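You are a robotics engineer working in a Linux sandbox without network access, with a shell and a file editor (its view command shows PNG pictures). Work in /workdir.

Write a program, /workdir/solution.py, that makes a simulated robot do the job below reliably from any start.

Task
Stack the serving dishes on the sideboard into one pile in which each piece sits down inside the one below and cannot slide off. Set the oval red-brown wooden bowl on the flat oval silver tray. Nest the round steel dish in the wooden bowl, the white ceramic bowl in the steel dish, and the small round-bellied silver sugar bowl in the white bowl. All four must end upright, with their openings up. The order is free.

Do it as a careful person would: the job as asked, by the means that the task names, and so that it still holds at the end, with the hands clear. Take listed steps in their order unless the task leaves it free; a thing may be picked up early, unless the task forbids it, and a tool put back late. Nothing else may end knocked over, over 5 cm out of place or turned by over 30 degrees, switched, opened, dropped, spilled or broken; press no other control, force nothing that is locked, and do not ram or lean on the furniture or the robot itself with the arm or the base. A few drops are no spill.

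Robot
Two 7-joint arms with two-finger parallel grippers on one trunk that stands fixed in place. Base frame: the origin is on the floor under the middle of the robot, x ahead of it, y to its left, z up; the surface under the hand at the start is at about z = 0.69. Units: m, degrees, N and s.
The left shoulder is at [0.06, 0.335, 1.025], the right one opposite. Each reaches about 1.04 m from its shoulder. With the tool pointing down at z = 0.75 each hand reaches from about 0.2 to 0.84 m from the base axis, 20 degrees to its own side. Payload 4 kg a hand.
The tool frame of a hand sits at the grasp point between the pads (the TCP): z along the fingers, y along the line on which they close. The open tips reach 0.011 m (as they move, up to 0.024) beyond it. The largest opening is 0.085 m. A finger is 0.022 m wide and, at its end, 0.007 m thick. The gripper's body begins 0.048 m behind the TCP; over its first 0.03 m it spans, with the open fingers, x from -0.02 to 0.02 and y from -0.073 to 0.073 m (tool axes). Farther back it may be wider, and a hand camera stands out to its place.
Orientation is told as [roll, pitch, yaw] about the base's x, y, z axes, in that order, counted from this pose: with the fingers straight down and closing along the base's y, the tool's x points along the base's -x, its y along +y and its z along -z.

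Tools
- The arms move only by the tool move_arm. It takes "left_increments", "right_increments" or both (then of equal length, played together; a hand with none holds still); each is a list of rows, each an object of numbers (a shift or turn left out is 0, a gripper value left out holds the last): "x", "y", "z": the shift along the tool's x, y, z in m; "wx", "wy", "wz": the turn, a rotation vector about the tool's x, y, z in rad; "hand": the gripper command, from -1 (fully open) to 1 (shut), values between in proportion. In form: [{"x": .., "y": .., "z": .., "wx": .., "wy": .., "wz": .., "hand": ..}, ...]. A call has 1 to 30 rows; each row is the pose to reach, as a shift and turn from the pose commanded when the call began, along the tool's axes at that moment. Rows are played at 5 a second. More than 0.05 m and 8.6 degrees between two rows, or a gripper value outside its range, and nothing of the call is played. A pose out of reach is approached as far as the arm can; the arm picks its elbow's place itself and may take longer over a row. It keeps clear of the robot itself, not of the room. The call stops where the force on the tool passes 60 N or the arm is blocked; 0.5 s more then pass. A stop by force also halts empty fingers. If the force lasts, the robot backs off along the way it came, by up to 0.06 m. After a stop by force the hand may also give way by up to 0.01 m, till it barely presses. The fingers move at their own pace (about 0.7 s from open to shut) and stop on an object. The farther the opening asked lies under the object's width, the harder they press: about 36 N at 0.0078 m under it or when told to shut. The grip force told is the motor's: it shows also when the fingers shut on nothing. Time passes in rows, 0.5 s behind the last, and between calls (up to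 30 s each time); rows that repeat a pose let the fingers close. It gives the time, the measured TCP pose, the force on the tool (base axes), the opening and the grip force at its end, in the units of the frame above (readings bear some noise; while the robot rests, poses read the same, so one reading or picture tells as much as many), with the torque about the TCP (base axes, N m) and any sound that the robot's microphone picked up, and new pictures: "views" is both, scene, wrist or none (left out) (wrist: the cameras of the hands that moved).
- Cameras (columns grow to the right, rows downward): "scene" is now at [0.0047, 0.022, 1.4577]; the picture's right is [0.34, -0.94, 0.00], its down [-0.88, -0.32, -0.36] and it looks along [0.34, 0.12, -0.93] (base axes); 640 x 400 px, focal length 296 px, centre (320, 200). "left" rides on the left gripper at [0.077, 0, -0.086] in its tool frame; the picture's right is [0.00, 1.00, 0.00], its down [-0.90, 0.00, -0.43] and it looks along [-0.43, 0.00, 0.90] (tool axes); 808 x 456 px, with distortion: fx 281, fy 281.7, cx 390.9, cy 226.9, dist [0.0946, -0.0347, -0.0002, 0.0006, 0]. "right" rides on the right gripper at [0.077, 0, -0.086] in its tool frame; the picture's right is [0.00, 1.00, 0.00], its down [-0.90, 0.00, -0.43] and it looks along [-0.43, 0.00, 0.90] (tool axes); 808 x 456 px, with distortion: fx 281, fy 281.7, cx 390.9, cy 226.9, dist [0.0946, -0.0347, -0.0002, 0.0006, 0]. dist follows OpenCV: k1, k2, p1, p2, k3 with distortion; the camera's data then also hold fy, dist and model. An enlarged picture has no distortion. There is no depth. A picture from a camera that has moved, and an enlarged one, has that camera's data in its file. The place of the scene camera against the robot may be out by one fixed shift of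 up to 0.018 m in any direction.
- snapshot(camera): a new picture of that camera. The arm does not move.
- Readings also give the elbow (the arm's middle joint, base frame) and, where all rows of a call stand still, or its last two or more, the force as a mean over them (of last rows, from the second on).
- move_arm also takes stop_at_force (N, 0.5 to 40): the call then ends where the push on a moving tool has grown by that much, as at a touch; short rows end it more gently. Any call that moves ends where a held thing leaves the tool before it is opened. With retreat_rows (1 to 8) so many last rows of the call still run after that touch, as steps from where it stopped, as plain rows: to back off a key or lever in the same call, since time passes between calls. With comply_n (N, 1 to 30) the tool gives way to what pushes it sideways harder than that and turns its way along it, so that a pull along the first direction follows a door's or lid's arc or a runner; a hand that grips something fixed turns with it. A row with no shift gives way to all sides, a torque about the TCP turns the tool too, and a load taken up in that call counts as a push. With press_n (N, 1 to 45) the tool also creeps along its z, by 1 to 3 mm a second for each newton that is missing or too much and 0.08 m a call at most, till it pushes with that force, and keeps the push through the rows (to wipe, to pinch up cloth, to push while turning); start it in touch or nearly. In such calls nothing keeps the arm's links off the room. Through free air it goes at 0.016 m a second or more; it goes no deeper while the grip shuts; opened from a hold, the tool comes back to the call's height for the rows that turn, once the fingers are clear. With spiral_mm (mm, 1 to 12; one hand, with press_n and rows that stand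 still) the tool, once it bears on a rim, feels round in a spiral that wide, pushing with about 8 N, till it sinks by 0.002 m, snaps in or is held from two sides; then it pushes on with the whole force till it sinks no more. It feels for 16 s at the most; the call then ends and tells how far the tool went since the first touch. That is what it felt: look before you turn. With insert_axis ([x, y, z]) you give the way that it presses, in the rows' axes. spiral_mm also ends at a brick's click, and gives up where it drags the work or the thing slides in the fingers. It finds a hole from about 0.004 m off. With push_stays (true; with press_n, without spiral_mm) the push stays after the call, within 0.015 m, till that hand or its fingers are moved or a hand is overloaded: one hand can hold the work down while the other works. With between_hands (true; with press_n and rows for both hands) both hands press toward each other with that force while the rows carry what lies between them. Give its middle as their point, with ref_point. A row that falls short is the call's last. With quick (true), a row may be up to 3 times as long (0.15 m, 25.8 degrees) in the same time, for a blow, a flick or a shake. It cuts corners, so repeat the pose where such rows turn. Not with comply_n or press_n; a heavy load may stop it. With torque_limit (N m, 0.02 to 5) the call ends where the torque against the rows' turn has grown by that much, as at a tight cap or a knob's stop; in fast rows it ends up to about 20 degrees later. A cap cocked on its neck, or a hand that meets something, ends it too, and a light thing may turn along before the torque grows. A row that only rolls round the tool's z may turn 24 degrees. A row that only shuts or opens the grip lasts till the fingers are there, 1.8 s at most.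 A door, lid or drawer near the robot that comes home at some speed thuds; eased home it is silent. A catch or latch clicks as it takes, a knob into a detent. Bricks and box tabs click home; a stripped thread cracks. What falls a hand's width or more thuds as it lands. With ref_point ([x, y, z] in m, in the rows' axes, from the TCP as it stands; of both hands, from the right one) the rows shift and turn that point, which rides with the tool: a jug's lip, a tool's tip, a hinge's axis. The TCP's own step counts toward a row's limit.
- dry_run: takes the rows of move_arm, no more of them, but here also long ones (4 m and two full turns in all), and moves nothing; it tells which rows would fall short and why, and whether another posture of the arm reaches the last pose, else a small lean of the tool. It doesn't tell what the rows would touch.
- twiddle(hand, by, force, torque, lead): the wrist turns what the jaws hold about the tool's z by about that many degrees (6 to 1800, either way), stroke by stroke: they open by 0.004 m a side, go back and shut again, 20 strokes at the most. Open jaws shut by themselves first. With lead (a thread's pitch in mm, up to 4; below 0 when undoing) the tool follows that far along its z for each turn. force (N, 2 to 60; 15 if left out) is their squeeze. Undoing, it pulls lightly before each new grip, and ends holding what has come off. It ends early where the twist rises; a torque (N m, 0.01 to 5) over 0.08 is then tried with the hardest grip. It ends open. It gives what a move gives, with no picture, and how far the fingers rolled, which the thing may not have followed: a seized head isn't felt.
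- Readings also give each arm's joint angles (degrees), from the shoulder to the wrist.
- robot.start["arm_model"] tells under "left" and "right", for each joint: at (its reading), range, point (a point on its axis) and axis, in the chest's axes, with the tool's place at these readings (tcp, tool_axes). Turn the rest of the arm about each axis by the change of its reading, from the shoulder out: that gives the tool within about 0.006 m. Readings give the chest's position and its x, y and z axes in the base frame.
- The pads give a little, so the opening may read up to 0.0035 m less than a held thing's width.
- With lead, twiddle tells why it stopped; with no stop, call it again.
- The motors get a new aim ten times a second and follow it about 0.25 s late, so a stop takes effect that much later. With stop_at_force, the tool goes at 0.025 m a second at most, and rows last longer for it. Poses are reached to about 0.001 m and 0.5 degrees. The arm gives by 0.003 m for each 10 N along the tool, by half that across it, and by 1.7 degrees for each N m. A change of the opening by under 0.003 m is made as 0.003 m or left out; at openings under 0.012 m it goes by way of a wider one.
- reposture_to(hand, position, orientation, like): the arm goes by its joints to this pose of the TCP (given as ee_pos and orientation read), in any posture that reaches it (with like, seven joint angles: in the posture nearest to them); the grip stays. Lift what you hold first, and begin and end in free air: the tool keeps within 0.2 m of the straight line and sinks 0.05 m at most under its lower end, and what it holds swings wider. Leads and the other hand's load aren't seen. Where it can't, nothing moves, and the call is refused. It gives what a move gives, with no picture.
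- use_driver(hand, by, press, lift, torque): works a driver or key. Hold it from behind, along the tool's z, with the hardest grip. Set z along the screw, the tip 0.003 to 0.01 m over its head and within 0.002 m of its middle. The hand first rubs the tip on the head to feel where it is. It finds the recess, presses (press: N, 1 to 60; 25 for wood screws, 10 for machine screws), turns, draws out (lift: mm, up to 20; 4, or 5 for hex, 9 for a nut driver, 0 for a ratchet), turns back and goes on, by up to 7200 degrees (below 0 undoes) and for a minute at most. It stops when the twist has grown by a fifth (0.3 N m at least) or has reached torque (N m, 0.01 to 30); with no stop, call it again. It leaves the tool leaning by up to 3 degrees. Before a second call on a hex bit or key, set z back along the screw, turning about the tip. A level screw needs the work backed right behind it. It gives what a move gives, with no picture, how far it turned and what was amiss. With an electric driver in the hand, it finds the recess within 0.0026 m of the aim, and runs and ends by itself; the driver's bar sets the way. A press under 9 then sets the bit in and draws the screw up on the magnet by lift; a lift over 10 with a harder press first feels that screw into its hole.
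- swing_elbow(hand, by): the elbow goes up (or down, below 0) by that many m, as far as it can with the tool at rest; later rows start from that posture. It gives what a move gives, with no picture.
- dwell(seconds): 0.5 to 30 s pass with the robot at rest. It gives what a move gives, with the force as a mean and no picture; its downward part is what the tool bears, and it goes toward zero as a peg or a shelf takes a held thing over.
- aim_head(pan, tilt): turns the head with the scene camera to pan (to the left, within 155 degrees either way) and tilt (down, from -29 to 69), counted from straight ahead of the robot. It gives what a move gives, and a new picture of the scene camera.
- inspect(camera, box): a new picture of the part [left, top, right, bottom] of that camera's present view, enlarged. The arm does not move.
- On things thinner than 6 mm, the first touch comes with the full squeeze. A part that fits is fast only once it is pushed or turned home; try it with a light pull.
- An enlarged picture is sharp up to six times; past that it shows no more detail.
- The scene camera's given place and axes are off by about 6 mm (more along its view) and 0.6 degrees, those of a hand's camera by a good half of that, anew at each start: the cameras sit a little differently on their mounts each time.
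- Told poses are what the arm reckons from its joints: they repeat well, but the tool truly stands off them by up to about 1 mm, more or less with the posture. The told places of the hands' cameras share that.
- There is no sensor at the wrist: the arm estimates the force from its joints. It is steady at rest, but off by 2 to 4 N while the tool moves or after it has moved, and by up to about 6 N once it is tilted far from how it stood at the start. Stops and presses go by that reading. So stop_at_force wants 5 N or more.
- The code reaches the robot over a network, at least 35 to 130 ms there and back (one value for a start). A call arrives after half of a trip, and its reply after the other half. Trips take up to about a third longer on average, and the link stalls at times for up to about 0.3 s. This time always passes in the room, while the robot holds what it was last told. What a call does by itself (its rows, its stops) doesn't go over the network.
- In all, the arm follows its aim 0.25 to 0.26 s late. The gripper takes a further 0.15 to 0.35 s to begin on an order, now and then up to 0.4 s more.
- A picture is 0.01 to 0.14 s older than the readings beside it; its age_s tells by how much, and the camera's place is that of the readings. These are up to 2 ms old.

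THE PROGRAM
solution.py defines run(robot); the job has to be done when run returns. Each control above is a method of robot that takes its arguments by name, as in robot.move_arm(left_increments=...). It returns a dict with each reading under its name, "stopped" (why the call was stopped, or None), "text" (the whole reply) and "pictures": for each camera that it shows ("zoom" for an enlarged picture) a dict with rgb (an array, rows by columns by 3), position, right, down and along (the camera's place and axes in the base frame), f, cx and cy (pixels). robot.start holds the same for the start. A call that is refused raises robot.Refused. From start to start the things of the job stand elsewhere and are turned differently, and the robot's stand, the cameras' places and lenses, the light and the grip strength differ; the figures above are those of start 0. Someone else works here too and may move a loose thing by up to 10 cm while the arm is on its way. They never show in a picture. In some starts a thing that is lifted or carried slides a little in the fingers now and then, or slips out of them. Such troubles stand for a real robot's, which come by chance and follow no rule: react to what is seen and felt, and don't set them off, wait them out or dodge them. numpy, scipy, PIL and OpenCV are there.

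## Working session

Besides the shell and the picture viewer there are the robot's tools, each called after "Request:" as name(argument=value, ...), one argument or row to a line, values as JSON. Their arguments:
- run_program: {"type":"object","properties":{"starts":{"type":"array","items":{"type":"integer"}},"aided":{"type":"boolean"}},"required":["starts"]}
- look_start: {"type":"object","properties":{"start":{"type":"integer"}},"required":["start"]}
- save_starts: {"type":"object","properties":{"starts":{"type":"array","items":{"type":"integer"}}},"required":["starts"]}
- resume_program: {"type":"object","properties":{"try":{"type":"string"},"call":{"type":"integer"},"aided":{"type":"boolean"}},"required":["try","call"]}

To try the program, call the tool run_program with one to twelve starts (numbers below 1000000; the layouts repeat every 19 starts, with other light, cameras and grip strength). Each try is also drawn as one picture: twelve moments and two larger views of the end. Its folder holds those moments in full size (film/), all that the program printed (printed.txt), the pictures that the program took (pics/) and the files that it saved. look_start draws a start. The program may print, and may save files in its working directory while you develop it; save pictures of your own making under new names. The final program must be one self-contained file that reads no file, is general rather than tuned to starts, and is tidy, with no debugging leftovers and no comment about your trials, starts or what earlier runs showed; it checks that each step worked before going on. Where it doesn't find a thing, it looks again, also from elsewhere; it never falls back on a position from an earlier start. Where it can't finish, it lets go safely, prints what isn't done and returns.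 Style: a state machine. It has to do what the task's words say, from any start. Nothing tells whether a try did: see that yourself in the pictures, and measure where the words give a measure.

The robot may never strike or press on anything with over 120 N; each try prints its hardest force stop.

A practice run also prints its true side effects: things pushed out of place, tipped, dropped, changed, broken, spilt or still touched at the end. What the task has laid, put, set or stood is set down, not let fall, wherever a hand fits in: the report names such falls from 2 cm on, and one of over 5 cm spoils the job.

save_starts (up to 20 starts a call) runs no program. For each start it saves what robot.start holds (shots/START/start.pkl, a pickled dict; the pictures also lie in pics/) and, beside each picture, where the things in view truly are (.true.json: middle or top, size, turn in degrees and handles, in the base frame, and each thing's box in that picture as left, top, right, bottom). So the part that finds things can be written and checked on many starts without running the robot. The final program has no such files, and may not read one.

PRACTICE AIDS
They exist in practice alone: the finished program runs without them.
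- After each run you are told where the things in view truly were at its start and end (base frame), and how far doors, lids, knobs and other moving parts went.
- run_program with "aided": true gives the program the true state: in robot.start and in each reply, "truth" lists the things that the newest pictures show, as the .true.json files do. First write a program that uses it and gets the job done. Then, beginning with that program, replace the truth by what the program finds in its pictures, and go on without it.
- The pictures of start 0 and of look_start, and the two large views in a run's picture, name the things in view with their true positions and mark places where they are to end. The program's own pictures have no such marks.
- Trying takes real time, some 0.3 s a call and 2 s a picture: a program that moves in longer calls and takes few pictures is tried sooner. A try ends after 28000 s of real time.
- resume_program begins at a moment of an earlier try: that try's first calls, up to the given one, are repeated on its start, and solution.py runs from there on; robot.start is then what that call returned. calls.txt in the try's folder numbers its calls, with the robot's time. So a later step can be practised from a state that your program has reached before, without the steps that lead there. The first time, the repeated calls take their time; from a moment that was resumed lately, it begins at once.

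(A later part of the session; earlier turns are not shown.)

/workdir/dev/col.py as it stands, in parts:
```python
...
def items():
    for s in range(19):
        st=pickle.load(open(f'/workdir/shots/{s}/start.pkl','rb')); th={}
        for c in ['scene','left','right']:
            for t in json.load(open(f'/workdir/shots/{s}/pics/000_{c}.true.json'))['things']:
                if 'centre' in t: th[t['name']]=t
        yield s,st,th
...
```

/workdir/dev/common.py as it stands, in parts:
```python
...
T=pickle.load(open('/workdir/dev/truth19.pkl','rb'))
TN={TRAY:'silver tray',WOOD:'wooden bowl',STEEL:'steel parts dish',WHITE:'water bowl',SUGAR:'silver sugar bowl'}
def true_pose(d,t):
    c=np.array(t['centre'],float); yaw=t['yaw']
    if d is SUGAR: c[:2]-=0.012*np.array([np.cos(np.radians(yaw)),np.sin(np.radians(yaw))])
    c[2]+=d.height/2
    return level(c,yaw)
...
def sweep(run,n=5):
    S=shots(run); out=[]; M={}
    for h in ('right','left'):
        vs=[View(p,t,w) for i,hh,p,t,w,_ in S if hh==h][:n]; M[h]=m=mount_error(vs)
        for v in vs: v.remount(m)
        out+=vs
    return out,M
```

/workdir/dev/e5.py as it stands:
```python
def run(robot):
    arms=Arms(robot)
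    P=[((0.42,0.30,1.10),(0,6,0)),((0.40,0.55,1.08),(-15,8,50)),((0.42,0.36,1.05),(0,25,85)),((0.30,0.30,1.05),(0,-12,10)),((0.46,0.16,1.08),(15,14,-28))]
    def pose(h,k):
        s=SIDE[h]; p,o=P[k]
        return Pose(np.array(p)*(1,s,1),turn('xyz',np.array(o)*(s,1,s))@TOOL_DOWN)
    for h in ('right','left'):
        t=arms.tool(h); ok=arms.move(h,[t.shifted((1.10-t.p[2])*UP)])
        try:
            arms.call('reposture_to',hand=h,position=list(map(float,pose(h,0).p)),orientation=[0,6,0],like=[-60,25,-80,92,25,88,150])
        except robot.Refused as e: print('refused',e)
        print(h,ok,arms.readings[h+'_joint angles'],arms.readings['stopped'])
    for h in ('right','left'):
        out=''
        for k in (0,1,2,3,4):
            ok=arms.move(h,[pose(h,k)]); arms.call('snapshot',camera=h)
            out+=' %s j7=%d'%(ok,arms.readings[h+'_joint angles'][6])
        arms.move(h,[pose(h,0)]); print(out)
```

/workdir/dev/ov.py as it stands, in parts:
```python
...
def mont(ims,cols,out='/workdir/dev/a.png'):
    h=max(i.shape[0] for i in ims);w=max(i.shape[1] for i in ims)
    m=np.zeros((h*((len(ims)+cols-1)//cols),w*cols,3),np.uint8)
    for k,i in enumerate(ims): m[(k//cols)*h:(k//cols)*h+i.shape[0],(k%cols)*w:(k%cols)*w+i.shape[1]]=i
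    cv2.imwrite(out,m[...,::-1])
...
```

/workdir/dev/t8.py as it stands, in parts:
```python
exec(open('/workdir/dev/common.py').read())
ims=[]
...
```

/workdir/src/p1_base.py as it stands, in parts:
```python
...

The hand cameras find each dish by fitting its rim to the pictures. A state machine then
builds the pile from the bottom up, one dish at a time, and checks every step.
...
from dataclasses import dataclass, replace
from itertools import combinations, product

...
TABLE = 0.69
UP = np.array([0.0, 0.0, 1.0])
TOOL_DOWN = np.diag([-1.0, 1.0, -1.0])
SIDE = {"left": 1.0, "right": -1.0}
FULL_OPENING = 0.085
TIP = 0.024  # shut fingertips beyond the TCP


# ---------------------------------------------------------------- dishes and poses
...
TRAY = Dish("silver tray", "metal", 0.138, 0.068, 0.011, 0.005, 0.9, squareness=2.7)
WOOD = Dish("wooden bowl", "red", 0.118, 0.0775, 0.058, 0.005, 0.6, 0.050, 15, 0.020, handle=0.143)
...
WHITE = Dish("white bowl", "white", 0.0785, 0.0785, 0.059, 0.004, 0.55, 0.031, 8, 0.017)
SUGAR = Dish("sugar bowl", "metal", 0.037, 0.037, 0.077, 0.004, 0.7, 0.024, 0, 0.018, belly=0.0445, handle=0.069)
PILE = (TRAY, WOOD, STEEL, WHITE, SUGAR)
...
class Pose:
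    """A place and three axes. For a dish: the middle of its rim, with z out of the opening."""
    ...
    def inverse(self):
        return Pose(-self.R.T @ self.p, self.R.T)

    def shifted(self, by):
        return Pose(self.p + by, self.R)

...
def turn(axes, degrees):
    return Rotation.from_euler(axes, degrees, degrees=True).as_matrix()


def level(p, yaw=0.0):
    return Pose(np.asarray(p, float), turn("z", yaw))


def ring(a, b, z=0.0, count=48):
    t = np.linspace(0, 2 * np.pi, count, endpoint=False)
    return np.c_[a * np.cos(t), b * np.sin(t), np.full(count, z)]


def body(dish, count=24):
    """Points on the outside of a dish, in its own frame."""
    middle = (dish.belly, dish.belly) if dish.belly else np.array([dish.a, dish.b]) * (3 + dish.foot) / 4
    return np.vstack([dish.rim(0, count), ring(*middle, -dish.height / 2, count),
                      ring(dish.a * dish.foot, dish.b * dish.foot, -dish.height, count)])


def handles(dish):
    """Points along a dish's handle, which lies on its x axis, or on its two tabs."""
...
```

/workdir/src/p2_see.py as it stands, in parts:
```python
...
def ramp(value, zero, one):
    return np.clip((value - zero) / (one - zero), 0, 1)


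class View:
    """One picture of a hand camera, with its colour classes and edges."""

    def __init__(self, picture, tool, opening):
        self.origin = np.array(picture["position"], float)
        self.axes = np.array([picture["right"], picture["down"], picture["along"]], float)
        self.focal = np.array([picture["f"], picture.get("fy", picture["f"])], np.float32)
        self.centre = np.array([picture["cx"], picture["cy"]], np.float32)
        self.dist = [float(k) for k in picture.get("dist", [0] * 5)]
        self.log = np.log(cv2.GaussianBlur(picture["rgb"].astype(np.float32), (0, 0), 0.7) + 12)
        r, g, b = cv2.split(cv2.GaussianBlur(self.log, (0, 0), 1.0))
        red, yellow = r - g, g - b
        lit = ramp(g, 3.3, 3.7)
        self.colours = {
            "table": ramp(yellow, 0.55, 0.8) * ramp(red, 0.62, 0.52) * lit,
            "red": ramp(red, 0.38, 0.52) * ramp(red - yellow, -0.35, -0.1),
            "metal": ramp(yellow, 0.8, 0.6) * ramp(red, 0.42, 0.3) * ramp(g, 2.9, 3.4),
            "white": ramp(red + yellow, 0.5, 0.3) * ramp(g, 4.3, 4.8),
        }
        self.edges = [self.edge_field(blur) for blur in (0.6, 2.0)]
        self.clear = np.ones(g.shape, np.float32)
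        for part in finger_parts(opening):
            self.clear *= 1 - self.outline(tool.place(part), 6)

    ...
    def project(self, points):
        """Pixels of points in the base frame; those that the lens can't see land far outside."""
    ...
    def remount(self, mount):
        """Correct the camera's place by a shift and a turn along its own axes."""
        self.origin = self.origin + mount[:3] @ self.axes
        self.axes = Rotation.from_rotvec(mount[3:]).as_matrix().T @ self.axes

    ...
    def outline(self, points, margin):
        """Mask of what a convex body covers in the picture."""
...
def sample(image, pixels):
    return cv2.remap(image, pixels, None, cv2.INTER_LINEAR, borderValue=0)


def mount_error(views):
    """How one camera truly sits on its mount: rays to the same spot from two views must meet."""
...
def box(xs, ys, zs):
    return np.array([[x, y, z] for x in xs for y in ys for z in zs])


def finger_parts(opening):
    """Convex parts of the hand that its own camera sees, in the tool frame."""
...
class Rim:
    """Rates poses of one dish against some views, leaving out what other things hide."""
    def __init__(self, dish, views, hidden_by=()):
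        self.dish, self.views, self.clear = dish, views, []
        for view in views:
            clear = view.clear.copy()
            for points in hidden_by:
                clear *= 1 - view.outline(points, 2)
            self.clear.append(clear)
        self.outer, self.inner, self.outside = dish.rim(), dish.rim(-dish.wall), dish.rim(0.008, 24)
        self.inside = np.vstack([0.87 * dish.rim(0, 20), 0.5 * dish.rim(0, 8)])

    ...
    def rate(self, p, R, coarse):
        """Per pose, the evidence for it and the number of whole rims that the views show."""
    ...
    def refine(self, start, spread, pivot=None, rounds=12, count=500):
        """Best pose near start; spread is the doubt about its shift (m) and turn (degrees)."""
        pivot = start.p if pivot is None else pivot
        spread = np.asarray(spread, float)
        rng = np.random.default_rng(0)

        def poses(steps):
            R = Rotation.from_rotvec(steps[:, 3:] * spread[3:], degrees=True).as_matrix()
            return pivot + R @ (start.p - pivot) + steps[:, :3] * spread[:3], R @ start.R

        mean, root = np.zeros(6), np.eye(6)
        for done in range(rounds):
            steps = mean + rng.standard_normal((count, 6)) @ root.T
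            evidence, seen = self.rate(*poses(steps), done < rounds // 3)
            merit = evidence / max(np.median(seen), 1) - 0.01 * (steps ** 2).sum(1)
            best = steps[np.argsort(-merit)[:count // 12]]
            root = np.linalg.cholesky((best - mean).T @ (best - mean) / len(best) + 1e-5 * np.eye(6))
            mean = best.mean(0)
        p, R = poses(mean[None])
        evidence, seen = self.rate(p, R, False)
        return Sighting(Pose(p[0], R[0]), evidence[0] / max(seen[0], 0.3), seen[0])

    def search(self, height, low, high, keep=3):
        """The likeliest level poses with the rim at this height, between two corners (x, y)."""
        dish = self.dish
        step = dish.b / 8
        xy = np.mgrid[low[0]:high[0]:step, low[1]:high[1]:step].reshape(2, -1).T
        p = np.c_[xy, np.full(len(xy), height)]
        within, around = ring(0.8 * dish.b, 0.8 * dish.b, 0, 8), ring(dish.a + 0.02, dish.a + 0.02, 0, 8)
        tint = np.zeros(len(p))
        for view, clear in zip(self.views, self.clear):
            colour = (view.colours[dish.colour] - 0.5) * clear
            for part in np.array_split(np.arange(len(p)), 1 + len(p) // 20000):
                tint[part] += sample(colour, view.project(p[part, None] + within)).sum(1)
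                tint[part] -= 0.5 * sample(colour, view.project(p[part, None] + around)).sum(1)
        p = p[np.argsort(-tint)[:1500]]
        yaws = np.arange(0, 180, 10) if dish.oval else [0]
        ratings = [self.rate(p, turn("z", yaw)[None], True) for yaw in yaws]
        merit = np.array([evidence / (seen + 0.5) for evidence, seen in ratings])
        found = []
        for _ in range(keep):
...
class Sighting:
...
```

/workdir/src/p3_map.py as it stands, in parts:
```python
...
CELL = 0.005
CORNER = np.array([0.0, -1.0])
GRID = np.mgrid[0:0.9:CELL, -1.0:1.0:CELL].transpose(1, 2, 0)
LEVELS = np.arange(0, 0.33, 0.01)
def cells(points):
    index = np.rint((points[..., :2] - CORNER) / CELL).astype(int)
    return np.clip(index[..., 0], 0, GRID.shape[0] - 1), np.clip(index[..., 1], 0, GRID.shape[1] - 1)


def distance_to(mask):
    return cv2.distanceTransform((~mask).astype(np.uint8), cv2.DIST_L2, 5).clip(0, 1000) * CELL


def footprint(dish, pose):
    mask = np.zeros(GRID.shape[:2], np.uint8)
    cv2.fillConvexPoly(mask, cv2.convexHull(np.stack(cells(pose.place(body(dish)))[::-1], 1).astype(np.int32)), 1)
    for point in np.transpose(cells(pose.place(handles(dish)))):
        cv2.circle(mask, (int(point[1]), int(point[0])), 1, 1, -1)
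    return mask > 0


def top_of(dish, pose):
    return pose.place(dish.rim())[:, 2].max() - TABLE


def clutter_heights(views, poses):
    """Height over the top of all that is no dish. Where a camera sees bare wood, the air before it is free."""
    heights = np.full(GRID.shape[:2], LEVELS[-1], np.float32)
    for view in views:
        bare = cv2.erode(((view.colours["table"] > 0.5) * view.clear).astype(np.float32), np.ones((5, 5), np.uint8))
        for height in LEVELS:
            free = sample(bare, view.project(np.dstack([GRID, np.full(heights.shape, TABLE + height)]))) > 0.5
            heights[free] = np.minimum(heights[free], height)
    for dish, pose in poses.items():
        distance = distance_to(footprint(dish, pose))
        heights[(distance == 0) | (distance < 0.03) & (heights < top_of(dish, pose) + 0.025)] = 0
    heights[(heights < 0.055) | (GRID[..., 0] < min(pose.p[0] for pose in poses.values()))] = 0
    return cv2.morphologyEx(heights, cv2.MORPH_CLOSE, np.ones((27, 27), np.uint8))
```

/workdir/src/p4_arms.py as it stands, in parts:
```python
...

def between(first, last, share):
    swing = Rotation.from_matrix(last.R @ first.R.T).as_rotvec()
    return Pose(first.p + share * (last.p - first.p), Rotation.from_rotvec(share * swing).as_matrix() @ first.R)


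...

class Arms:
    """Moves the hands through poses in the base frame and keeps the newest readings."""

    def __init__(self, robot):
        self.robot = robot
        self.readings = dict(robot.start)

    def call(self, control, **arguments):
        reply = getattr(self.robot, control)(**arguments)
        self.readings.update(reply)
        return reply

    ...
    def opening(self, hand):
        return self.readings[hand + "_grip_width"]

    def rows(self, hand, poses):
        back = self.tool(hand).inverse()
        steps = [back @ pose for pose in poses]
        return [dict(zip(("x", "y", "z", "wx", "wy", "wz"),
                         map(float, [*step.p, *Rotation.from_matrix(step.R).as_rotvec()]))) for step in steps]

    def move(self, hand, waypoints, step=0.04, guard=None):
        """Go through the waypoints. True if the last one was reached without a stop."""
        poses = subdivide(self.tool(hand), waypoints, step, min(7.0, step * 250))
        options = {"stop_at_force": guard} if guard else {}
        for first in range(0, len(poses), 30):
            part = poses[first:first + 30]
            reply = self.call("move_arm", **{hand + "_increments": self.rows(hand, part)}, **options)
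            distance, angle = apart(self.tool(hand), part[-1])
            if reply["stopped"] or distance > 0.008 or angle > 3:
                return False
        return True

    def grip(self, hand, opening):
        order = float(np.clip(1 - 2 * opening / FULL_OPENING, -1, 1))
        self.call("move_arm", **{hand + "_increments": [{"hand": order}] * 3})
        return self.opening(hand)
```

View /workdir/dev/a.png

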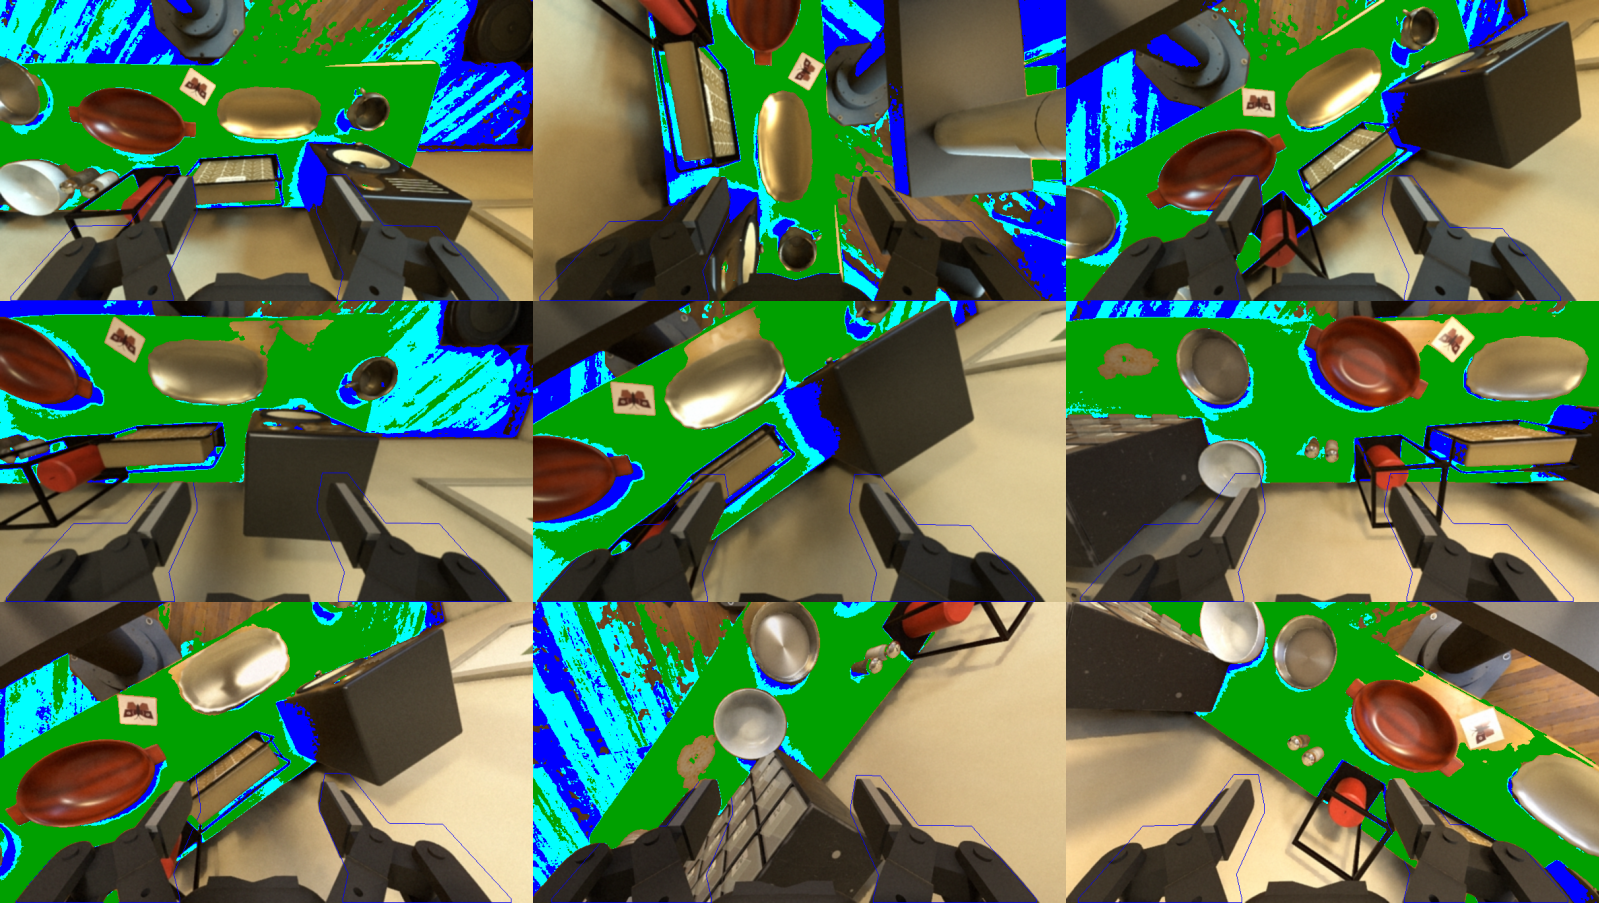

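```bash
cd /workdir; python3 - <<'E'
s=open('/workdir/src/p3_map.py').read()
s=s.replace('''        bare = cv2.erode(((view.colours["table"] > 0.5) * view.clear).astype(np.float32), np.ones((5, 5), np.uint8))
''','''        wooden = view.colours["table"] * view.clear > 0.5
        if not wooden.any():
            continue
        bright = view.log[..., 1] > np.median(view.log[wooden, 1]) - 0.45
        bare = cv2.erode((wooden & bright).astype(np.float32), np.ones((5, 5), np.uint8))
''')
s+='''

class Room:
    """The clutter and the dishes that stay put, as obstacles."""

    MARGIN = 0.022

    def __init__(self, clutter, poses):
        self.heights = clutter.copy()
        self.carry_floor = np.full(clutter.shape, TABLE + 0.022)
        walls = clutter.copy()
        for dish, pose in poses.items():
            mask, top = footprint(dish, pose), top_of(dish, pose)
            self.heights = np.maximum(self.heights, mask * top)
            walls = np.maximum(walls, (mask & (distance_to(~mask) <= 2 * CELL)) * top)
            ramp_up = TABLE + top + 0.018 - np.maximum(distance_to(mask) - 0.03, 0)
            self.carry_floor = np.maximum(self.carry_floor, ramp_up)
        self.gaps = np.array([distance_to(walls > height) - distance_to(walls <= height) for height in LEVELS])

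    def crowding(self, points):
        """How badly each set of points cuts into the margin round the obstacles."""
        layer = np.clip((points[..., 2] - TABLE - 0.004) // LEVELS[1], 0, len(LEVELS) - 1).astype(int)
        return (np.maximum(1 - self.gaps[(layer, *cells(points))] / self.MARGIN, 0) ** 2).sum(-1)

    def shortfall(self, points):
        """How far each set of points has to rise to pass well over everything near it."""
        roof = cv2.dilate(self.heights.astype(np.float32), np.ones((11, 11), np.uint8))
        return np.maximum(TABLE + roof[cells(points)] + 0.025 - points[..., 2], 0).max(-1)

    def free_spot(self, dish, near, front, span):
        """The roomiest place for a dish close to a point, behind x = front and within span along y."""
        room = np.minimum(distance_to(self.heights > 0) - max(dish.a, dish.handle), 0.05)
        cost = np.linalg.norm(GRID - near[:2], axis=2) - 8 * room
        cost[(GRID[..., 0] < front) | (GRID[..., 1] < span[0]) | (GRID[..., 1] > span[1])] = np.inf
        return np.r_[GRID[np.unravel_index(cost.argmin(), cost.shape)], TABLE + dish.height]


# ---------------------------------------------------------------- planning

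def hand_points(opening):
    """Points on the outside of a hand with its camera and wrist, in the tool frame."""
    half = opening / 2
    return np.vstack([box((-0.011, 0.011), (-half - 0.007, 0, half + 0.007), (TIP,)),
                      box((-0.015, 0.015), (-half - 0.025, half + 0.025), (-0.025,)),
                      box((-0.02, 0.02), (-0.073, 0.073), (-0.052,)),
                      box((0.06, 0.1), (-0.03, 0.03), (-0.07,)),
                      ring(0.045, 0.045, -0.085, 8), ring(0.055, 0.055, -0.18, 8), ring(0.055, 0.055, -0.3, 8)])


def grasps(dish):
    """Tool poses in the dish's frame: across the lip of a small dish, else a pinch of the wall."""
    if dish.belly:
        for half_turn, yaw, lean in product((0, 180), (0, -25, 25, -50, 50), (0, -15, 15)):
            yield Pose(UP * (0.017 - dish.depth), turn("yz", (lean, yaw + half_turn)) @ TOOL_DOWN)
        return
    for azimuth, flip in product((90, 270) if dish.oval else range(0, 360, 15), (0, 180)):
        R = turn("zxz", (flip, -dish.lean, azimuth - 90)) @ TOOL_DOWN
        wall = turn("z", azimuth)[:, 0] * (dish.b - dish.wall / 2)
        yield Pose(wall + R[:, 2] * (dish.depth - TIP), R)


def wrist_twist(hand, tool):
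    """The tool's yaw as the middle of the wrist's range and the twist away from that, in degrees."""
    out = tool.p - shoulder(hand)
    middle = 0.85 * np.degrees(np.arctan2(out[1], out[0])) + SIDE[hand] * 127
    return middle, wrapped(Pose(tool.p, tool.R @ TOOL_DOWN).yaw - middle)


def swing(hand, first, last):
    """The turn about the vertical from one tool pose to another, the way round that the wrist allows."""
    return sum(wrist_twist(hand, last)) - sum(wrist_twist(hand, first))


def shoulder(hand):
    return np.array([0.06, SIDE[hand] * 0.335, 1.025])


def strain(hand, tool):
    """Cost of a pose that lies near the limits of the arm."""
    reach = np.linalg.norm(tool.p - WRIST * tool.R[:, 2] - shoulder(hand))
    twist = abs(wrist_twist(hand, tool)[1])
    return (max(reach - 0.66, 0.32 - reach, 0) / 0.04) ** 2 + (max(twist - 110, 0) / 30) ** 2


def flight(hand, start, goal, room, opening):
    """Waypoints for an empty hand: up as far as needed, across, and straight down."""
    angle = swing(hand, start, goal)
    unswung = Pose(goal.p, turn("z", -angle) @ goal.R)
    shares = np.linspace(0, 1, 16)
    poses = [Pose(pose.p, turn("z", share * angle) @ pose.R) for share in shares
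             for pose in [between(start, unswung, share)]]
    points = hand_points(opening)
    needed = np.array([pose.p[2] for pose in poses]) + room.shortfall(np.array([pose.place(points) for pose in poses]))
    heights = (needed - 0.04 * np.maximum(abs(np.subtract.outer(range(16), range(16))) - 1, 0)).max(1)
    heights = np.minimum(heights, max(needed.max(), start.p[2], goal.p[2]))
    return [pose.shifted((height - pose.p[2]) * UP) for pose, height in zip(poses, heights)] + [goal]


def haul(hand, dish, start, target, held, room, front):
    """Cost and tool waypoints of a low, level carry round the clutter, ending above the target."""
    grip = held.inverse()
    angle = swing(hand, start @ grip, target @ grip)
    yaw = target.yaw - angle
    legs = [(0, 1, 6), (1, 2, 22), (2, 3, 5)]
    shares = np.concatenate([np.linspace(first, last, count, endpoint=False) for first, last, count in legs] + [[3]])
    frames = [level(np.zeros(3), yaw + angle * np.clip(share - 1, 0, 1)) for share in shares]
    shape = np.vstack([dish.rim(0, 20), handles(dish), body(dish, 12)[12:], grip.place(hand_points(0.01 + 2 * dish.belly))])
    shapes = np.array([frame.place(shape) for frame in frames])

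    def detours(radii):
        return [np.zeros(3)] + [point for radius in radii for point in ring(radius, radius, 0, 8)]

    corners = np.array([[start.p, start.p + out, target.p + back, target.p]
                        for out, back in product(detours((0.04, 0.09, 0.15, 0.22)), detours((0.05,)))])
    blend = np.maximum(1 - abs(shares[:, None] - np.arange(4)), 0)
    paths = blend @ corners
    foot = room.carry_floor[cells(paths[:, :, None] + shapes[:, :20 + len(handles(dish))])].max(2)
    paths[..., 2] = foot + dish.height
    steps = np.linalg.norm(np.diff(paths, axis=1), axis=2) + 0.1 * np.radians(abs(angle)) * np.diff(np.clip(shares, 1, 2))
    over_edge = np.maximum(front - paths[..., 0], 0) / 0.03
    burden = 1 + 12 * room.crowding(paths[:, :, None] + shapes) + 10 * (foot - TABLE) + over_edge ** 2
    costs = (steps * (burden[:, 1:] + burden[:, :-1]) / 2).sum(1)
    best = costs.argmin()
    return costs[best], [frame.shifted(p) @ grip for frame, p in zip(frames, paths[best])]
'''
open('/workdir/src/p3_map.py','w').write(s)

s=open('/workdir/src/p1_base.py').read()
s=s.replace('TIP = 0.024  # shut fingertips beyond the TCP\n','TIP = 0.024  # shut fingertips beyond the TCP\nWRIST = 0.31  # middle of the wrist behind the TCP\n')
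s=s.replace('from itertools','from enum import Enum, auto\nfrom itertools')
s=s.replace('0.7, 0.024, 0, 0.018, belly','0.7, 0.024, 0, 0.015, belly')
s=s.replace('''def level(p, yaw=0.0):''','''def wrapped(degrees, period=360):
    return (degrees + period / 2) % period - period / 2


def between(first, last, share):
    change = Rotation.from_matrix(last.R @ first.R.T).as_rotvec()
    return Pose(first.p + share * (last.p - first.p), Rotation.from_rotvec(share * change).as_matrix() @ first.R)


def apart(first, last):
    """Distance (m) and angle (degrees) between two poses."""
    return np.linalg.norm(last.p - first.p), np.degrees(Rotation.from_matrix(last.R @ first.R.T).magnitude())


def level(p, yaw=0.0):''')
open('/workdir/src/p1_base.py','w').write(s)

s=open('/workdir/src/p2_see.py').read()
s=s.replace('def __init__(self, picture, tool, opening):','def __init__(self, picture, hidden_by):')
s=s.replace('''        for part in finger_parts(opening):
            self.clear *= 1 - self.outline(tool.place(part), 6)''','''        for points in hidden_by:
            self.clear *= 1 - self.outline(points, 6)''')
s=s.replace('''        lit = ramp(g, 3.3, 3.7)\n''','').replace(' * ramp(red, 0.62, 0.52) * lit,',' * ramp(red, 0.62, 0.52),')
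s=s.replace('''        p, R = poses(mean[None])
        evidence, seen = self.rate(p, R, False)
        return Sighting(Pose(p[0], R[0]), evidence[0] / max(seen[0], 0.3), seen[0])
''','''        p, R = poses(mean[None])
        evidence, seen = self.rate(p, R, False)
        pose = Pose(p[0], R[0])
        if not self.dish.oval:
            pose = Pose(pose.p, pose.R @ turn("z", -(start.inverse() @ pose).yaw))
        return Sighting(pose, evidence[0] / max(seen[0], 0.3), seen[0])

    def face_handle(self, pose):
        """The pose turned so that its x axis lies along the handle, which stands out from what is beside it."""
        turned = [pose @ level(np.zeros(3), yaw) for yaw in range(0, 360, 3)]
        spoke = np.array([[0.052, 0, -0.011], [0.058, 0, -0.012], [0.064, 0, -0.017], [0.066, 0, -0.025]])
        contrast, seen = 0, 0.5
        for view, clear in zip(self.views, self.clear):
            lines = [view.project(np.array([each.place(spoke + (0, side, 0)) for each in turned]))
                     for side in (0, -0.008, 0.008)]
            middle, left, right = (sample(view.log, px) for px in lines)
            visible = np.min([sample(clear, px) for px in lines], 0)
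            ridge = np.sqrt(np.maximum(((middle - left) * (middle - right)).sum(2), 0))
            contrast += (np.minimum(ridge, 0.6) * visible).mean(1)
            seen += visible.mean(1)
        return turned[np.argmax(contrast / seen)]
''')
open('/workdir/src/p2_see.py','w').write(s)

s=open('/workdir/src/p4_arms.py').read()
a=s.index('def between'); b=s.index('class Arms')
s=s[:a]+'''def paced(start, waypoints, step):
    """Rows along the waypoints that start and end softly and lie at most step apart."""
    poses = [start, *waypoints]
    efforts = [max(distance / step, angle / min(8.0, 250 * step), 1e-6) for distance, angle in map(apart, poses, waypoints)]
    marks = np.r_[0, np.cumsum(efforts)]
    count = int(np.ceil(marks[-1] * np.pi / 2))
    places = np.interp(marks[-1] * (1 - np.cos(np.pi * np.arange(1, count + 1) / count)) / 2, marks, range(len(poses)))
    return [between(poses[i], poses[i + 1], place - i) for place in places for i in [min(int(place), len(poses) - 2)]]


'''+s[b:]
a=s.index('    def rows('); b=s.index('    def grip(')
s=s[:a]+'''    def rows(self, hand, poses):
        back, before, rows = self.tool(hand).inverse(), np.zeros(3), []
        for pose in poses:
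            step = back @ pose
            spin = Rotation.from_matrix(step.R).as_rotvec()
            long_way = spin * (1 - 2 * np.pi / max(np.linalg.norm(spin), 1e-9))
            before = min(spin, long_way, key=lambda option: np.linalg.norm(option - before))
            rows.append(dict(zip(("x", "y", "z", "wx", "wy", "wz"), map(float, [*step.p, *before]))))
        return {hand + "_increments": rows}

    def move(self, hand, waypoints, step=0.045, guard=None):
        """Go through the waypoints. True if the last one was reached without a stop."""
        poses = paced(self.tool(hand), waypoints, step)
        options = {"stop_at_force": guard} if guard else {}
        for first in range(0, len(poses), 30):
            part = poses[first:first + 30]
            reply = self.call("move_arm", **self.rows(hand, part), **options)
            distance, angle = apart(self.tool(hand), part[-1])
            if reply["stopped"] or distance > 0.006 or angle > 3:
                return False
        return True

    def can_reach(self, hand, waypoints):
        chosen = [waypoints[i] for i in np.unique(np.linspace(0, len(waypoints) - 1, 30).round().astype(int))]
        return "short" not in self.robot.dry_run(**self.rows(hand, chosen))["text"]

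'''+s[b:]
open('/workdir/src/p4_arms.py','w').write(s)
E
cat > src/p5_job.py <<'E'


# ---------------------------------------------------------------- the job

LOOKOUTS = [((0.46, 0.16, 1.08), (15, 14, -28)), ((0.30, 0.30, 1.05), (0, -12, 10)),
            ((0.40, 0.55, 1.08), (-15, 8, 50)), ((0.42, 0.36, 1.05), (0, 25, 85)),
            ((0.31, 0.30, 1.09), (0, 20, 180))]  # for the left hand; it rests at the last
ELBOW_OUT = [-45, 27, -78, 83, 24, 96, 148]
SEARCH_AREA = (0.15, -0.9), (0.78, 0.85)
SURE, LIKELY = 1.15, 0.8  # qualities of a sighting
MOST_SETBACKS = 14


def lookout(hand, position, angles):
    side = SIDE[hand]
    return Pose(np.multiply(position, (1, side, 1)), turn("xyz", np.multiply(angles, (side, 1, side))) @ TOOL_DOWN)


def other(hand):
    return "left" if hand == "right" else "right"


def piled_height(dish):
    return TABLE + TRAY.height + sum(each.seat for each in PILE[:PILE.index(dish) + 1])


def nested(dish, pose, base, base_pose):
    """Whether a dish sits upright and all the way down in the one below."""
    along, across, _ = level(base_pose.p, base_pose.yaw).inverse().place(pose.p)
    centred = np.hypot(along / (0.028 if base.oval else 0.016), across / 0.016) < 1
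    aligned = not dish.oval or abs(wrapped(pose.yaw - base_pose.yaw, 180)) < 15
    return centred and aligned and abs(pose.p[2] - base_pose.p[2] - dish.seat) < 0.009 and pose.tilt < 11


class State(Enum):
    GET_READY = auto()
    SWEEP = auto()
    SURVEY = auto()
    CHOOSE = auto()
    REACH = auto()
    GRIP = auto()
    CARRY = auto()
    LOWER = auto()
    RELEASE = auto()
    PUT_ASIDE = auto()
    GIVE_UP = auto()
    END = auto()


@dataclass
class Errand:
    """One dish on its way into its base, or, with no base, to a free spot on the sideboard."""
    dish: Dish
    base: Dish
    hand: str
    held: Pose  # the dish in the tool's frame
    target: Pose
    hitches: int = 0


class Job:
    def __init__(self, robot):
        self.robot, self.arms = robot, Arms(robot)
        self.mounts = {}
        self.poses = {}
        self.clutter = np.zeros(GRID.shape[:2], np.float32)
        self.front = None
        self.errand = None
        self.close_views = []
        self.setbacks = 0

    def run(self):
        state = State.GET_READY
        while state is not State.END:
            state = getattr(self, state.name.lower())()

    # ---- helpers

    def setback(self, what, then):
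        print(what)
        self.setbacks += 1
        return then

    def room(self, without=None):
        return Room(self.clutter, {dish: pose for dish, pose in self.poses.items() if dish is not without})

    def fly(self, hand, goal):
        return self.arms.move(hand, flight(hand, self.arms.tool(hand), goal, self.room(), self.arms.opening(hand)))

    def rest(self):
        """Both hands to their resting lookouts, the lower one first."""
        for hand in sorted(SIDE, key=lambda each: self.arms.tool(each).p[2]):
            goal = lookout(hand, *LOOKOUTS[-1])
            if apart(self.arms.tool(hand), goal)[0] > 0.005 and not self.fly(hand, goal):
                self.straighten(hand)
                self.fly(hand, goal)
            if self.arms.opening(hand) < 0.08:
                self.arms.grip(hand, FULL_OPENING)

    def straighten(self, hand):
        """Lift the hand and bring its arm into the posture with the elbow out."""
        tool = self.arms.tool(hand)
        self.arms.move(hand, [tool.shifted((1.1 - tool.p[2]) * UP)])
        try:
            self.arms.call("reposture_to", hand=hand, position=[0.42, SIDE[hand] * 0.3, 1.1],
                           orientation=[0, 6, 0], like=ELBOW_OUT)
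        except self.robot.Refused:
            print(f"The {hand} arm keeps its posture.")

    def look(self, hand):
        picture = self.robot.snapshot(camera=hand)["pictures"][hand]
        own, far = self.arms.tool(hand), self.arms.tool(other(hand))
        view = View(picture, [own.place(part) for part in finger_parts(self.arms.opening(hand))]
                    + [far.place(hand_points(self.arms.opening(other(hand))))])
        view.remount(self.mounts.get(hand, np.zeros(6)))
        return view

    def covers(self, dish):
        """The bodies of the dishes that come higher in the pile and so may hide this one."""
        return [self.poses[upper].place(body(upper)) for upper in PILE[PILE.index(dish) + 1:] if upper in self.poses]

    def settled(self, rim, start):
        """Fit a dish that stands somewhere. One that is about level at a usual height is fitted as exactly so."""
        sighting = rim.refine(start, (0.006, 0.006, 0.004, 4, 4, 5))
        for height in (TABLE + rim.dish.height, piled_height(rim.dish)):
            if abs(sighting.pose.p[2] - height) < 0.009 and sighting.pose.tilt < 10:
                return rim.refine(level([*sighting.pose.p[:2], height], sighting.pose.yaw), (0.004, 0.004, 0, 0, 0, 3),
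                                  rounds=9, count=200)
        return sighting

    def find(self, dish, views, area=SEARCH_AREA):
        """Where a dish is now, or None. Its last known place is tried first."""
        rim = Rim(dish, views, self.covers(dish))
        known = self.poses.get(dish)
        sightings = [self.settled(rim, known)] if known else []
        if not sightings or sightings[0].quality < SURE:
            starts = rim.search(TABLE + dish.height, *area)
            if dish not in (TRAY, WOOD):
                starts += rim.search(piled_height(dish), *area, keep=2)
            sightings += [self.settled(rim, start) for start in starts]
        best = max(sightings, key=lambda each: each.quality * min(each.seen / 0.5, 1))
        stayed = known and np.linalg.norm(best.pose.p - known.p) < 0.012
        if best.quality < (LIKELY if stayed else SURE):
            return None
        return rim.face_handle(best.pose) if dish.belly else best.pose

    def find_all(self, views):
        """Bring the dishes' poses up to date, from the top of the pile down. Gives those that weren't found."""
        missing = []
        for dish in reversed(PILE):
            pose = self.find(dish, views)
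            if pose:
                self.poses[dish] = pose
            else:
                missing.append(dish)
        return missing

    def open_link(self):
        """The lowest dish that isn't nested yet and its base, or None."""
        for base, dish in zip(PILE, PILE[1:]):
            if not nested(dish, self.poses[dish], base, self.poses[base]):
                return dish, base
        return None

    def seat_in(self, dish, base, yaw):
        """The pose in which a dish sits in its base; a handle gets some room."""
        seat = level(self.poses[base].p + dish.seat * UP, yaw)
        return seat.shifted(-0.005 * seat.R[:, 0]) if dish.belly else seat

    def spot_for(self, dish, near):
        ys = [pose.p[1] for pose in self.poses.values()]
        return self.room(dish).free_spot(dish, near, self.front, (min(ys) - 0.3, max(ys)))

    def plan(self, dish, base, spot=None):
        """The best hand, grasp and turn that the arm can carry through, or None."""
        pose, room = self.poses[dish], self.room(dish)
        first_yaw = self.poses[base].yaw if base else pose.yaw
        yaws = first_yaw + np.arange(0, 360, 180 if dish.oval else 15)
        targets = [self.seat_in(dish, base, yaw) if base else level(spot, yaw) for yaw in yaws]
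        entering, leaving = hand_points(entry_opening(dish)), hand_points(exit_opening(dish))
        options = []
        for grasp in grasps(dish):
            pick = pose @ grasp
            awkward = 3 * room.crowding(pick.place(entering)) + 0.02 * abs(np.degrees(np.arccos(-grasp.R[2, 2])) - dish.lean)
            for target in targets:
                place = target @ grasp
                tight = awkward + 3 * room.crowding(place.place(leaving))
                options += [(tight + strain(hand, pick) + strain(hand, place) + abs(swing(hand, pick, place)) / 150,
                             Errand(dish, base, hand, grasp.inverse(), target)) for hand in SIDE]
        options.sort(key=lambda option: option[0])
        for first in range(0, 40, 8):
            routed = [(cost, errand, *haul(errand.hand, dish, pose, errand.target, errand.held, room, self.front))
                      for cost, errand in options[first:first + 8] if cost < 60]
            for _, errand, _, route in sorted(routed, key=lambda option: option[0] + option[2]):
                pick, place = pose @ errand.held.inverse(), errand.target @ errand.held.inverse()
                way_in = flight(errand.hand, self.arms.tool(errand.hand), backed(pick), room, entry_opening(dish))
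                if self.arms.can_reach(errand.hand, [*way_in, pick, pick, *route, backed(place), place]):
                    return errand
        return None

    def holding(self):
        dish, width = self.errand.dish, self.arms.opening(self.errand.hand)
        return abs(width - 2 * dish.a) < 0.012 if dish.belly else 0.001 < width < 0.014

    # ---- states

    def get_ready(self):
        for hand in sorted(SIDE, key=lambda each: SIDE[each] * self.arms.tool(each).p[1]):
            self.straighten(hand)
        return State.SWEEP

    def sweep(self):
        """Look from many sides: set the cameras right, find the dishes and map the clutter."""
        views = []
        for hand in SIDE:
            own = []
            for position, angles in LOOKOUTS:
                self.fly(hand, lookout(hand, position, angles))
                own.append(self.look(hand))
            if hand not in self.mounts:
                self.mounts[hand] = mount_error(own)
                for view in own:
                    view.remount(self.mounts[hand])
            views += own
        missing = self.find_all(views)
        if missing:
            self.setbacks += 3
            print("Not found: " + ", ".join(dish.name for dish in missing))
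            return State.SWEEP if self.setbacks < MOST_SETBACKS else State.GIVE_UP
        self.clutter = clutter_heights(views, self.poses)
        if self.front is None:
            self.front = min(pose.p[0] for pose in self.poses.values())
        return State.CHOOSE

    def survey(self):
        """A quick look from the resting places, to check the last step and to see what has moved."""
        self.rest()
        views, self.close_views = self.close_views + [self.look(hand) for hand in SIDE], []
        return State.SWEEP if self.find_all(views) else State.CHOOSE

    def choose(self):
        link = self.open_link()
        if link is None:
            print("The pile is complete.")
            return State.END
        if self.setbacks >= MOST_SETBACKS:
            return State.GIVE_UP
        dish, base = link
        pose = self.poses[dish]
        in_the_way = [upper for upper in PILE[PILE.index(dish) + 1:] for lower in link
                      if np.linalg.norm((self.poses[upper].p - self.poses[lower].p)[:2]) < lower.b]
        if in_the_way:
            dish = in_the_way[-1]
            self.errand = self.plan(dish, None, self.spot_for(dish, self.poses[dish].p))
        else:
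            self.errand = (self.plan(dish, base)
                           or self.plan(dish, None, self.spot_for(dish, (pose.p + self.poses[base].p) / 2)))
        if self.errand is None:
            self.setbacks += 3
            return self.setback(f"No way to move the {dish.name}.", State.GET_READY)
        if self.errand.base is None:
            self.setbacks += 1
        return State.REACH

    def reach(self):
        """Post the other hand as a lookout, then bring the open fingers over the rim."""
        dish, hand = self.errand.dish, self.errand.hand
        grasp, idle = self.errand.held.inverse(), other(hand)
        ends = [pose @ grasp for pose in (self.poses[dish], self.errand.target)]
        wrists = [SIDE[idle] * (tool.p - WRIST * tool.R[:, 2])[1] + 0.28 for tool in ends]
        out = max(*wrists, SIDE[idle] * self.errand.target.p[1] + 0.32, 0.1)
        self.fly(idle, lookout(idle, (0.31, out, 1.07), (12, 18, 180)))
        self.arms.grip(hand, entry_opening(dish))
        if not self.fly(hand, backed(ends[0])):
            return self.setback(f"The hand didn't get to the {dish.name}.", State.SURVEY)
        for last_look in (False, True):
            rim = Rim(dish, [self.look(hand)])
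            sighting = self.settled(rim, self.poses[dish])
            shift, angle = apart(sighting.pose, self.poses[dish])
            if sighting.quality < LIKELY or shift > 0.012 or angle > 12:
                return self.setback(f"The {dish.name} isn't where it was.", State.RELEASE if last_look else State.SURVEY)
            if not last_look:
                self.poses[dish] = sighting.pose
                pick = sighting.pose @ grasp
                if not self.arms.move(hand, [backed(pick, 0.04), pick], 0.006, guard=8):
                    return self.setback(f"The fingers met something at the {dish.name}.", State.RELEASE)
        return State.GRIP

    def grip(self):
        dish, hand = self.errand.dish, self.errand.hand
        self.arms.grip(hand, 0)
        if not self.holding():
            return self.setback(f"The fingers missed the {dish.name}.", State.RELEASE)
        self.arms.move(hand, [self.arms.tool(hand).shifted(0.03 * UP)], 0.012)
        return State.CARRY

    def carry(self):
        """Look at the dish in the hand and at its base, then go one stretch of the way."""
        errand = self.errand
        dish, base, hand = errand.dish, errand.base, errand.hand
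        if not self.holding():
            return self.setback(f"The {dish.name} slipped out.", State.RELEASE)
        tool, view = self.arms.tool(hand), self.look(hand)
        views = [view, self.look(other(hand))]
        sighting = Rim(dish, views).refine(tool @ errand.held, (0.003, 0.003, 0.004, 6, 6, 4), tool.p, 15)
        if sighting.quality > LIKELY:
            errand.held = tool.inverse() @ sighting.pose
        self.poses[dish] = tool @ errand.held
        if base:
            near = self.poses[base].p[:2]
            pose = self.find(base, views, (near - 0.14, near + 0.14))
            if pose is None:
                return self.setback(f"The {base.name} isn't to be seen.", State.PUT_ASIDE)
            spin = wrapped(pose.yaw - self.poses[base].yaw, 180) if base.oval else 0
            self.poses[base] = pose
            errand.target = self.seat_in(dish, base, errand.target.yaw + spin)
        route = haul(hand, dish, self.poses[dish], errand.target, errand.held, self.room(dish), self.front)[1]
        if np.linalg.norm((self.poses[dish].p - errand.target.p)[:2]) < 0.015 and apart(tool, route[-1])[1] < 10:
            return State.LOWER
        gone = np.cumsum([apart(first, last)[0] for first, last in zip([tool, *route], route)])
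        stretch = route if gone[-1] < 0.3 else route[:np.searchsorted(gone, min(0.3, gone[-1] - 0.2)) + 1]
        if not self.arms.move(hand, stretch, 0.028) and self.holding():
            errand.hitches += 1
            if errand.hitches > 2:
                return self.setback(f"The {dish.name} can't be carried on.", State.PUT_ASIDE)
        return State.CARRY

    def lower(self):
        errand = self.errand
        hand, place = errand.hand, errand.target @ errand.held.inverse()
        above = place.shifted((self.arms.tool(hand).p[2] - place.p[2]) * UP)
        self.arms.move(hand, [above, place.shifted(-0.002 * UP)], 0.005, guard=7)
        self.poses[errand.dish] = self.arms.tool(hand) @ errand.held
        if self.holding() and self.arms.tool(hand).p[2] - place.p[2] > 0.007 and errand.hitches < 3:
            errand.hitches += 1
            self.arms.move(hand, [above], 0.015)
            return State.CARRY
        return State.RELEASE

    def put_aside(self):
        """Change the errand to the nearest free spot, or, if that has failed too, set the dish down where it is."""
        errand = self.errand
        pose = self.poses[errand.dish]
        if errand.base is None:
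            errand.target = level([*pose.p[:2], TABLE + errand.dish.height], pose.yaw)
            return State.LOWER
        self.errand = replace(errand, base=None, hitches=0, target=level(self.spot_for(errand.dish, pose.p), pose.yaw))
        return State.CARRY

    def release(self):
        dish, hand = self.errand.dish, self.errand.hand
        if self.arms.opening(hand) < exit_opening(dish) - 0.002:
            self.arms.grip(hand, exit_opening(dish))
        self.arms.move(hand, [backed(self.arms.tool(hand), 0.08)], 0.015)
        self.close_views = [self.look(hand), self.look(other(hand))]
        return State.SURVEY

    def give_up(self):
        self.rest()
        for base, dish in zip(PILE, PILE[1:]):
            if not (dish in self.poses and base in self.poses and nested(dish, self.poses[dish], base, self.poses[base])):
                print(f"Not done: the {dish.name} doesn't sit in the {base.name}.")
        return State.END


def run(robot):
    Job(robot).run()
E
cat >> src/p3_map.py <<'E'


def entry_opening(dish):
    return FULL_OPENING if dish.belly else 0.04


def exit_opening(dish):
    return FULL_OPENING if dish.belly else 0.022


def backed(tool, by=0.06):
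    return tool.shifted(-by * tool.R[:, 2])
E
python3 - <<'E'
s=open('/workdir/dev/common.py').read()
s=s.replace("vs=[View(p,t,w) for i,hh,p,t,w,_ in S if hh==h][:n]","vs=[mkview(p,t,w) for i,hh,p,t,w,_ in S if hh==h][:n]")
s+='''
def mkview(p,t,w): return View(p,[t.place(x) for x in finger_parts(w)])
'''
open('/workdir/dev/common.py','w').write(s)
E
cat > dev/t9.py <<'E'
exec(open('/workdir/dev/common.py').read())
class Fake:
    Refused=Exception
    def __init__(s):
        s.start={}
        for h in SIDE:
            s.start.update({h+'_ee_pos':[0.31,SIDE[h]*0.3,1.09],h+'_orientation':[0,20,180],h+'_grip_width':0.085})
    def dry_run(s,**k): return {'text':'ok'}
ims=[]
for s in (19,37,30,26):
    vs,M=sweep(f'006_start{s}')
    j=Job(Fake()); t0=time.time(); miss=j.find_all(vs); print(s,'missing',miss,'%.1fs'%(time.time()-t0),[ '%.1f %.1f %.0f'%(*((j.poses[d].p-true_pose(d,T[s%19][TN[d]]).p)[:2]*1000),wrapped(j.poses[d].yaw-T[s%19][TN[d]]['yaw'],180 if d.oval else 360)) for d in PILE])
    j.clutter=H=clutter_heights(vs,j.poses); j.front=min(p.p[0] for p in j.poses.values())
    im=cv2.applyColorMap((H/0.32*255).astype(np.uint8),cv2.COLORMAP_JET)[...,::-1].copy(); im[H==0]=40
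    for d in PILE: im[footprint(d,j.poses[d])]=130
    im=cv2.resize(im,None,fx=2,fy=2,interpolation=cv2.INTER_NEAREST)
    px=lambda P:((P[:,:2]-CORNER)/CELL*2)[:,::-1].round().astype(np.int32)
    for (b,d),col in zip(zip(PILE,PILE[1:]),((255,80,80),(80,255,80),(255,255,255),(255,0,255))):
        t0=time.time(); e=j.plan(d,b); t1=time.time()-t0; t0=time.time()
        c,r=haul(e.hand,d,j.poses[d],e.target,e.held,j.room(d),j.front); g=e.held.inverse(); pick=j.poses[d]@g; place=e.target@g; room=j.room(d)
        print('  ',d.name,e.hand,'yaw %.0f -> %.0f'%(sum(wrist_twist(e.hand,pick)),sum(wrist_twist(e.hand,place))),'crowd %.1f %.1f strain %.1f %.1f haul %.1f'%(room.crowding(pick.place(hand_points(entry_opening(d)))),room.crowding(place.place(hand_points(exit_opening(d)))),strain(e.hand,pick),strain(e.hand,place),c),'%.1fs %.2fs'%(t1,time.time()-t0))
        cv2.polylines(im,[px(np.array([(w@e.held).p for w in r]))],False,col,1)
        for t in (pick,place):
            for q in px(t.place(hand_points(.04)[:26])): cv2.circle(im,tuple(map(int,q)),1,col,-1)
        j.poses[d]=e.target
    ims.append(im[::-1,::-1])
ov.mont(ims,2)
E
python3 dev/t9.py
```

```text
19 missing [] 20.0s ['0.4 1.0 0', '2.8 -0.4 0', '1.2 -1.3 81', '2.4 -0.6 -88', '-1.3 -1.1 0']
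   wooden bowl right yaw -98 -> -92 crowd 0.0 0.0 strain 0.0 1.1 haul 0.5 0.3s 0.11s
   steel dish right yaw -180 -> -182 crowd 0.0 0.0 strain 0.0 0.0 haul 1.1 0.5s 0.10s
   white bowl right yaw -45 -> -47 crowd 0.0 0.0 strain 0.0 0.0 haul 3.3 0.5s 0.10s
   sugar bowl left yaw 55 -> 53 crowd 0.0 0.0 strain 0.0 0.0 haul 0.5 0.5s 0.11s
37 missing [] 20.8s ['2.0 -1.1 0', '-0.7 -0.3 -1', '-1.2 0.5 90', '-1.5 1.5 -162', '3.9 -1.6 4']
   wooden bowl right yaw -99 -> -94 crowd 0.0 0.0 strain 0.0 0.0 haul 0.5 0.4s 0.11s
   steel dish right yaw -120 -> -184 crowd 0.0 0.0 strain 0.0 0.0 haul 1.2 0.5s 0.09s
   white bowl right yaw -75 -> -79 crowd 0.0 0.0 strain 0.0 0.0 haul 4.0 0.6s 0.11s
   sugar bowl left yaw 213 -> 221 crowd 0.0 0.0 strain 0.0 0.1 haul 0.7 0.5s 0.10s
30 missing [] 19.4s ['0.2 0.4 -1', '-1.3 -2.5 2', '0.9 0.5 89', '-1.9 1.7 -50', '-0.8 1.1 -3']
   wooden bowl right yaw -178 -> -90 crowd 0.0 0.0 strain 0.0 0.0 haul 0.8 0.4s 0.11s
   steel dish right yaw -180 -> -180 crowd 0.0 0.0 strain 0.0 0.0 haul 1.0 0.5s 0.10s
   white bowl right yaw -90 -> -90 crowd 0.0 0.0 strain 0.0 0.0 haul 5.3 0.5s 0.09s
   sugar bowl left yaw 146 -> 140 crowd 0.0 0.0 strain 0.3 0.1 haul 0.5 0.5s 0.10s
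26 missing [] 19.2s ['-0.2 0.5 -0', '1.6 -0.1 -1', '1.3 -0.4 -34', '-0.4 0.7 -78', '3.3 1.9 -1']
   wooden bowl right yaw -115 -> -92 crowd 0.0 0.0 strain 5.1 0.0 haul 1.9 0.5s 0.11s
   steel dish right yaw -210 -> -182 crowd 0.0 0.0 strain 0.0 0.0 haul 3.2 0.5s 0.10s
   white bowl right yaw -135 -> -122 crowd 0.0 0.0 strain 0.0 0.0 haul 11.7 0.5s 0.10s
   sugar bowl left yaw 77 -> 78 crowd 0.0 0.0 strain 0.0 0.0 haul 0.8 0.5s 0.10s
```

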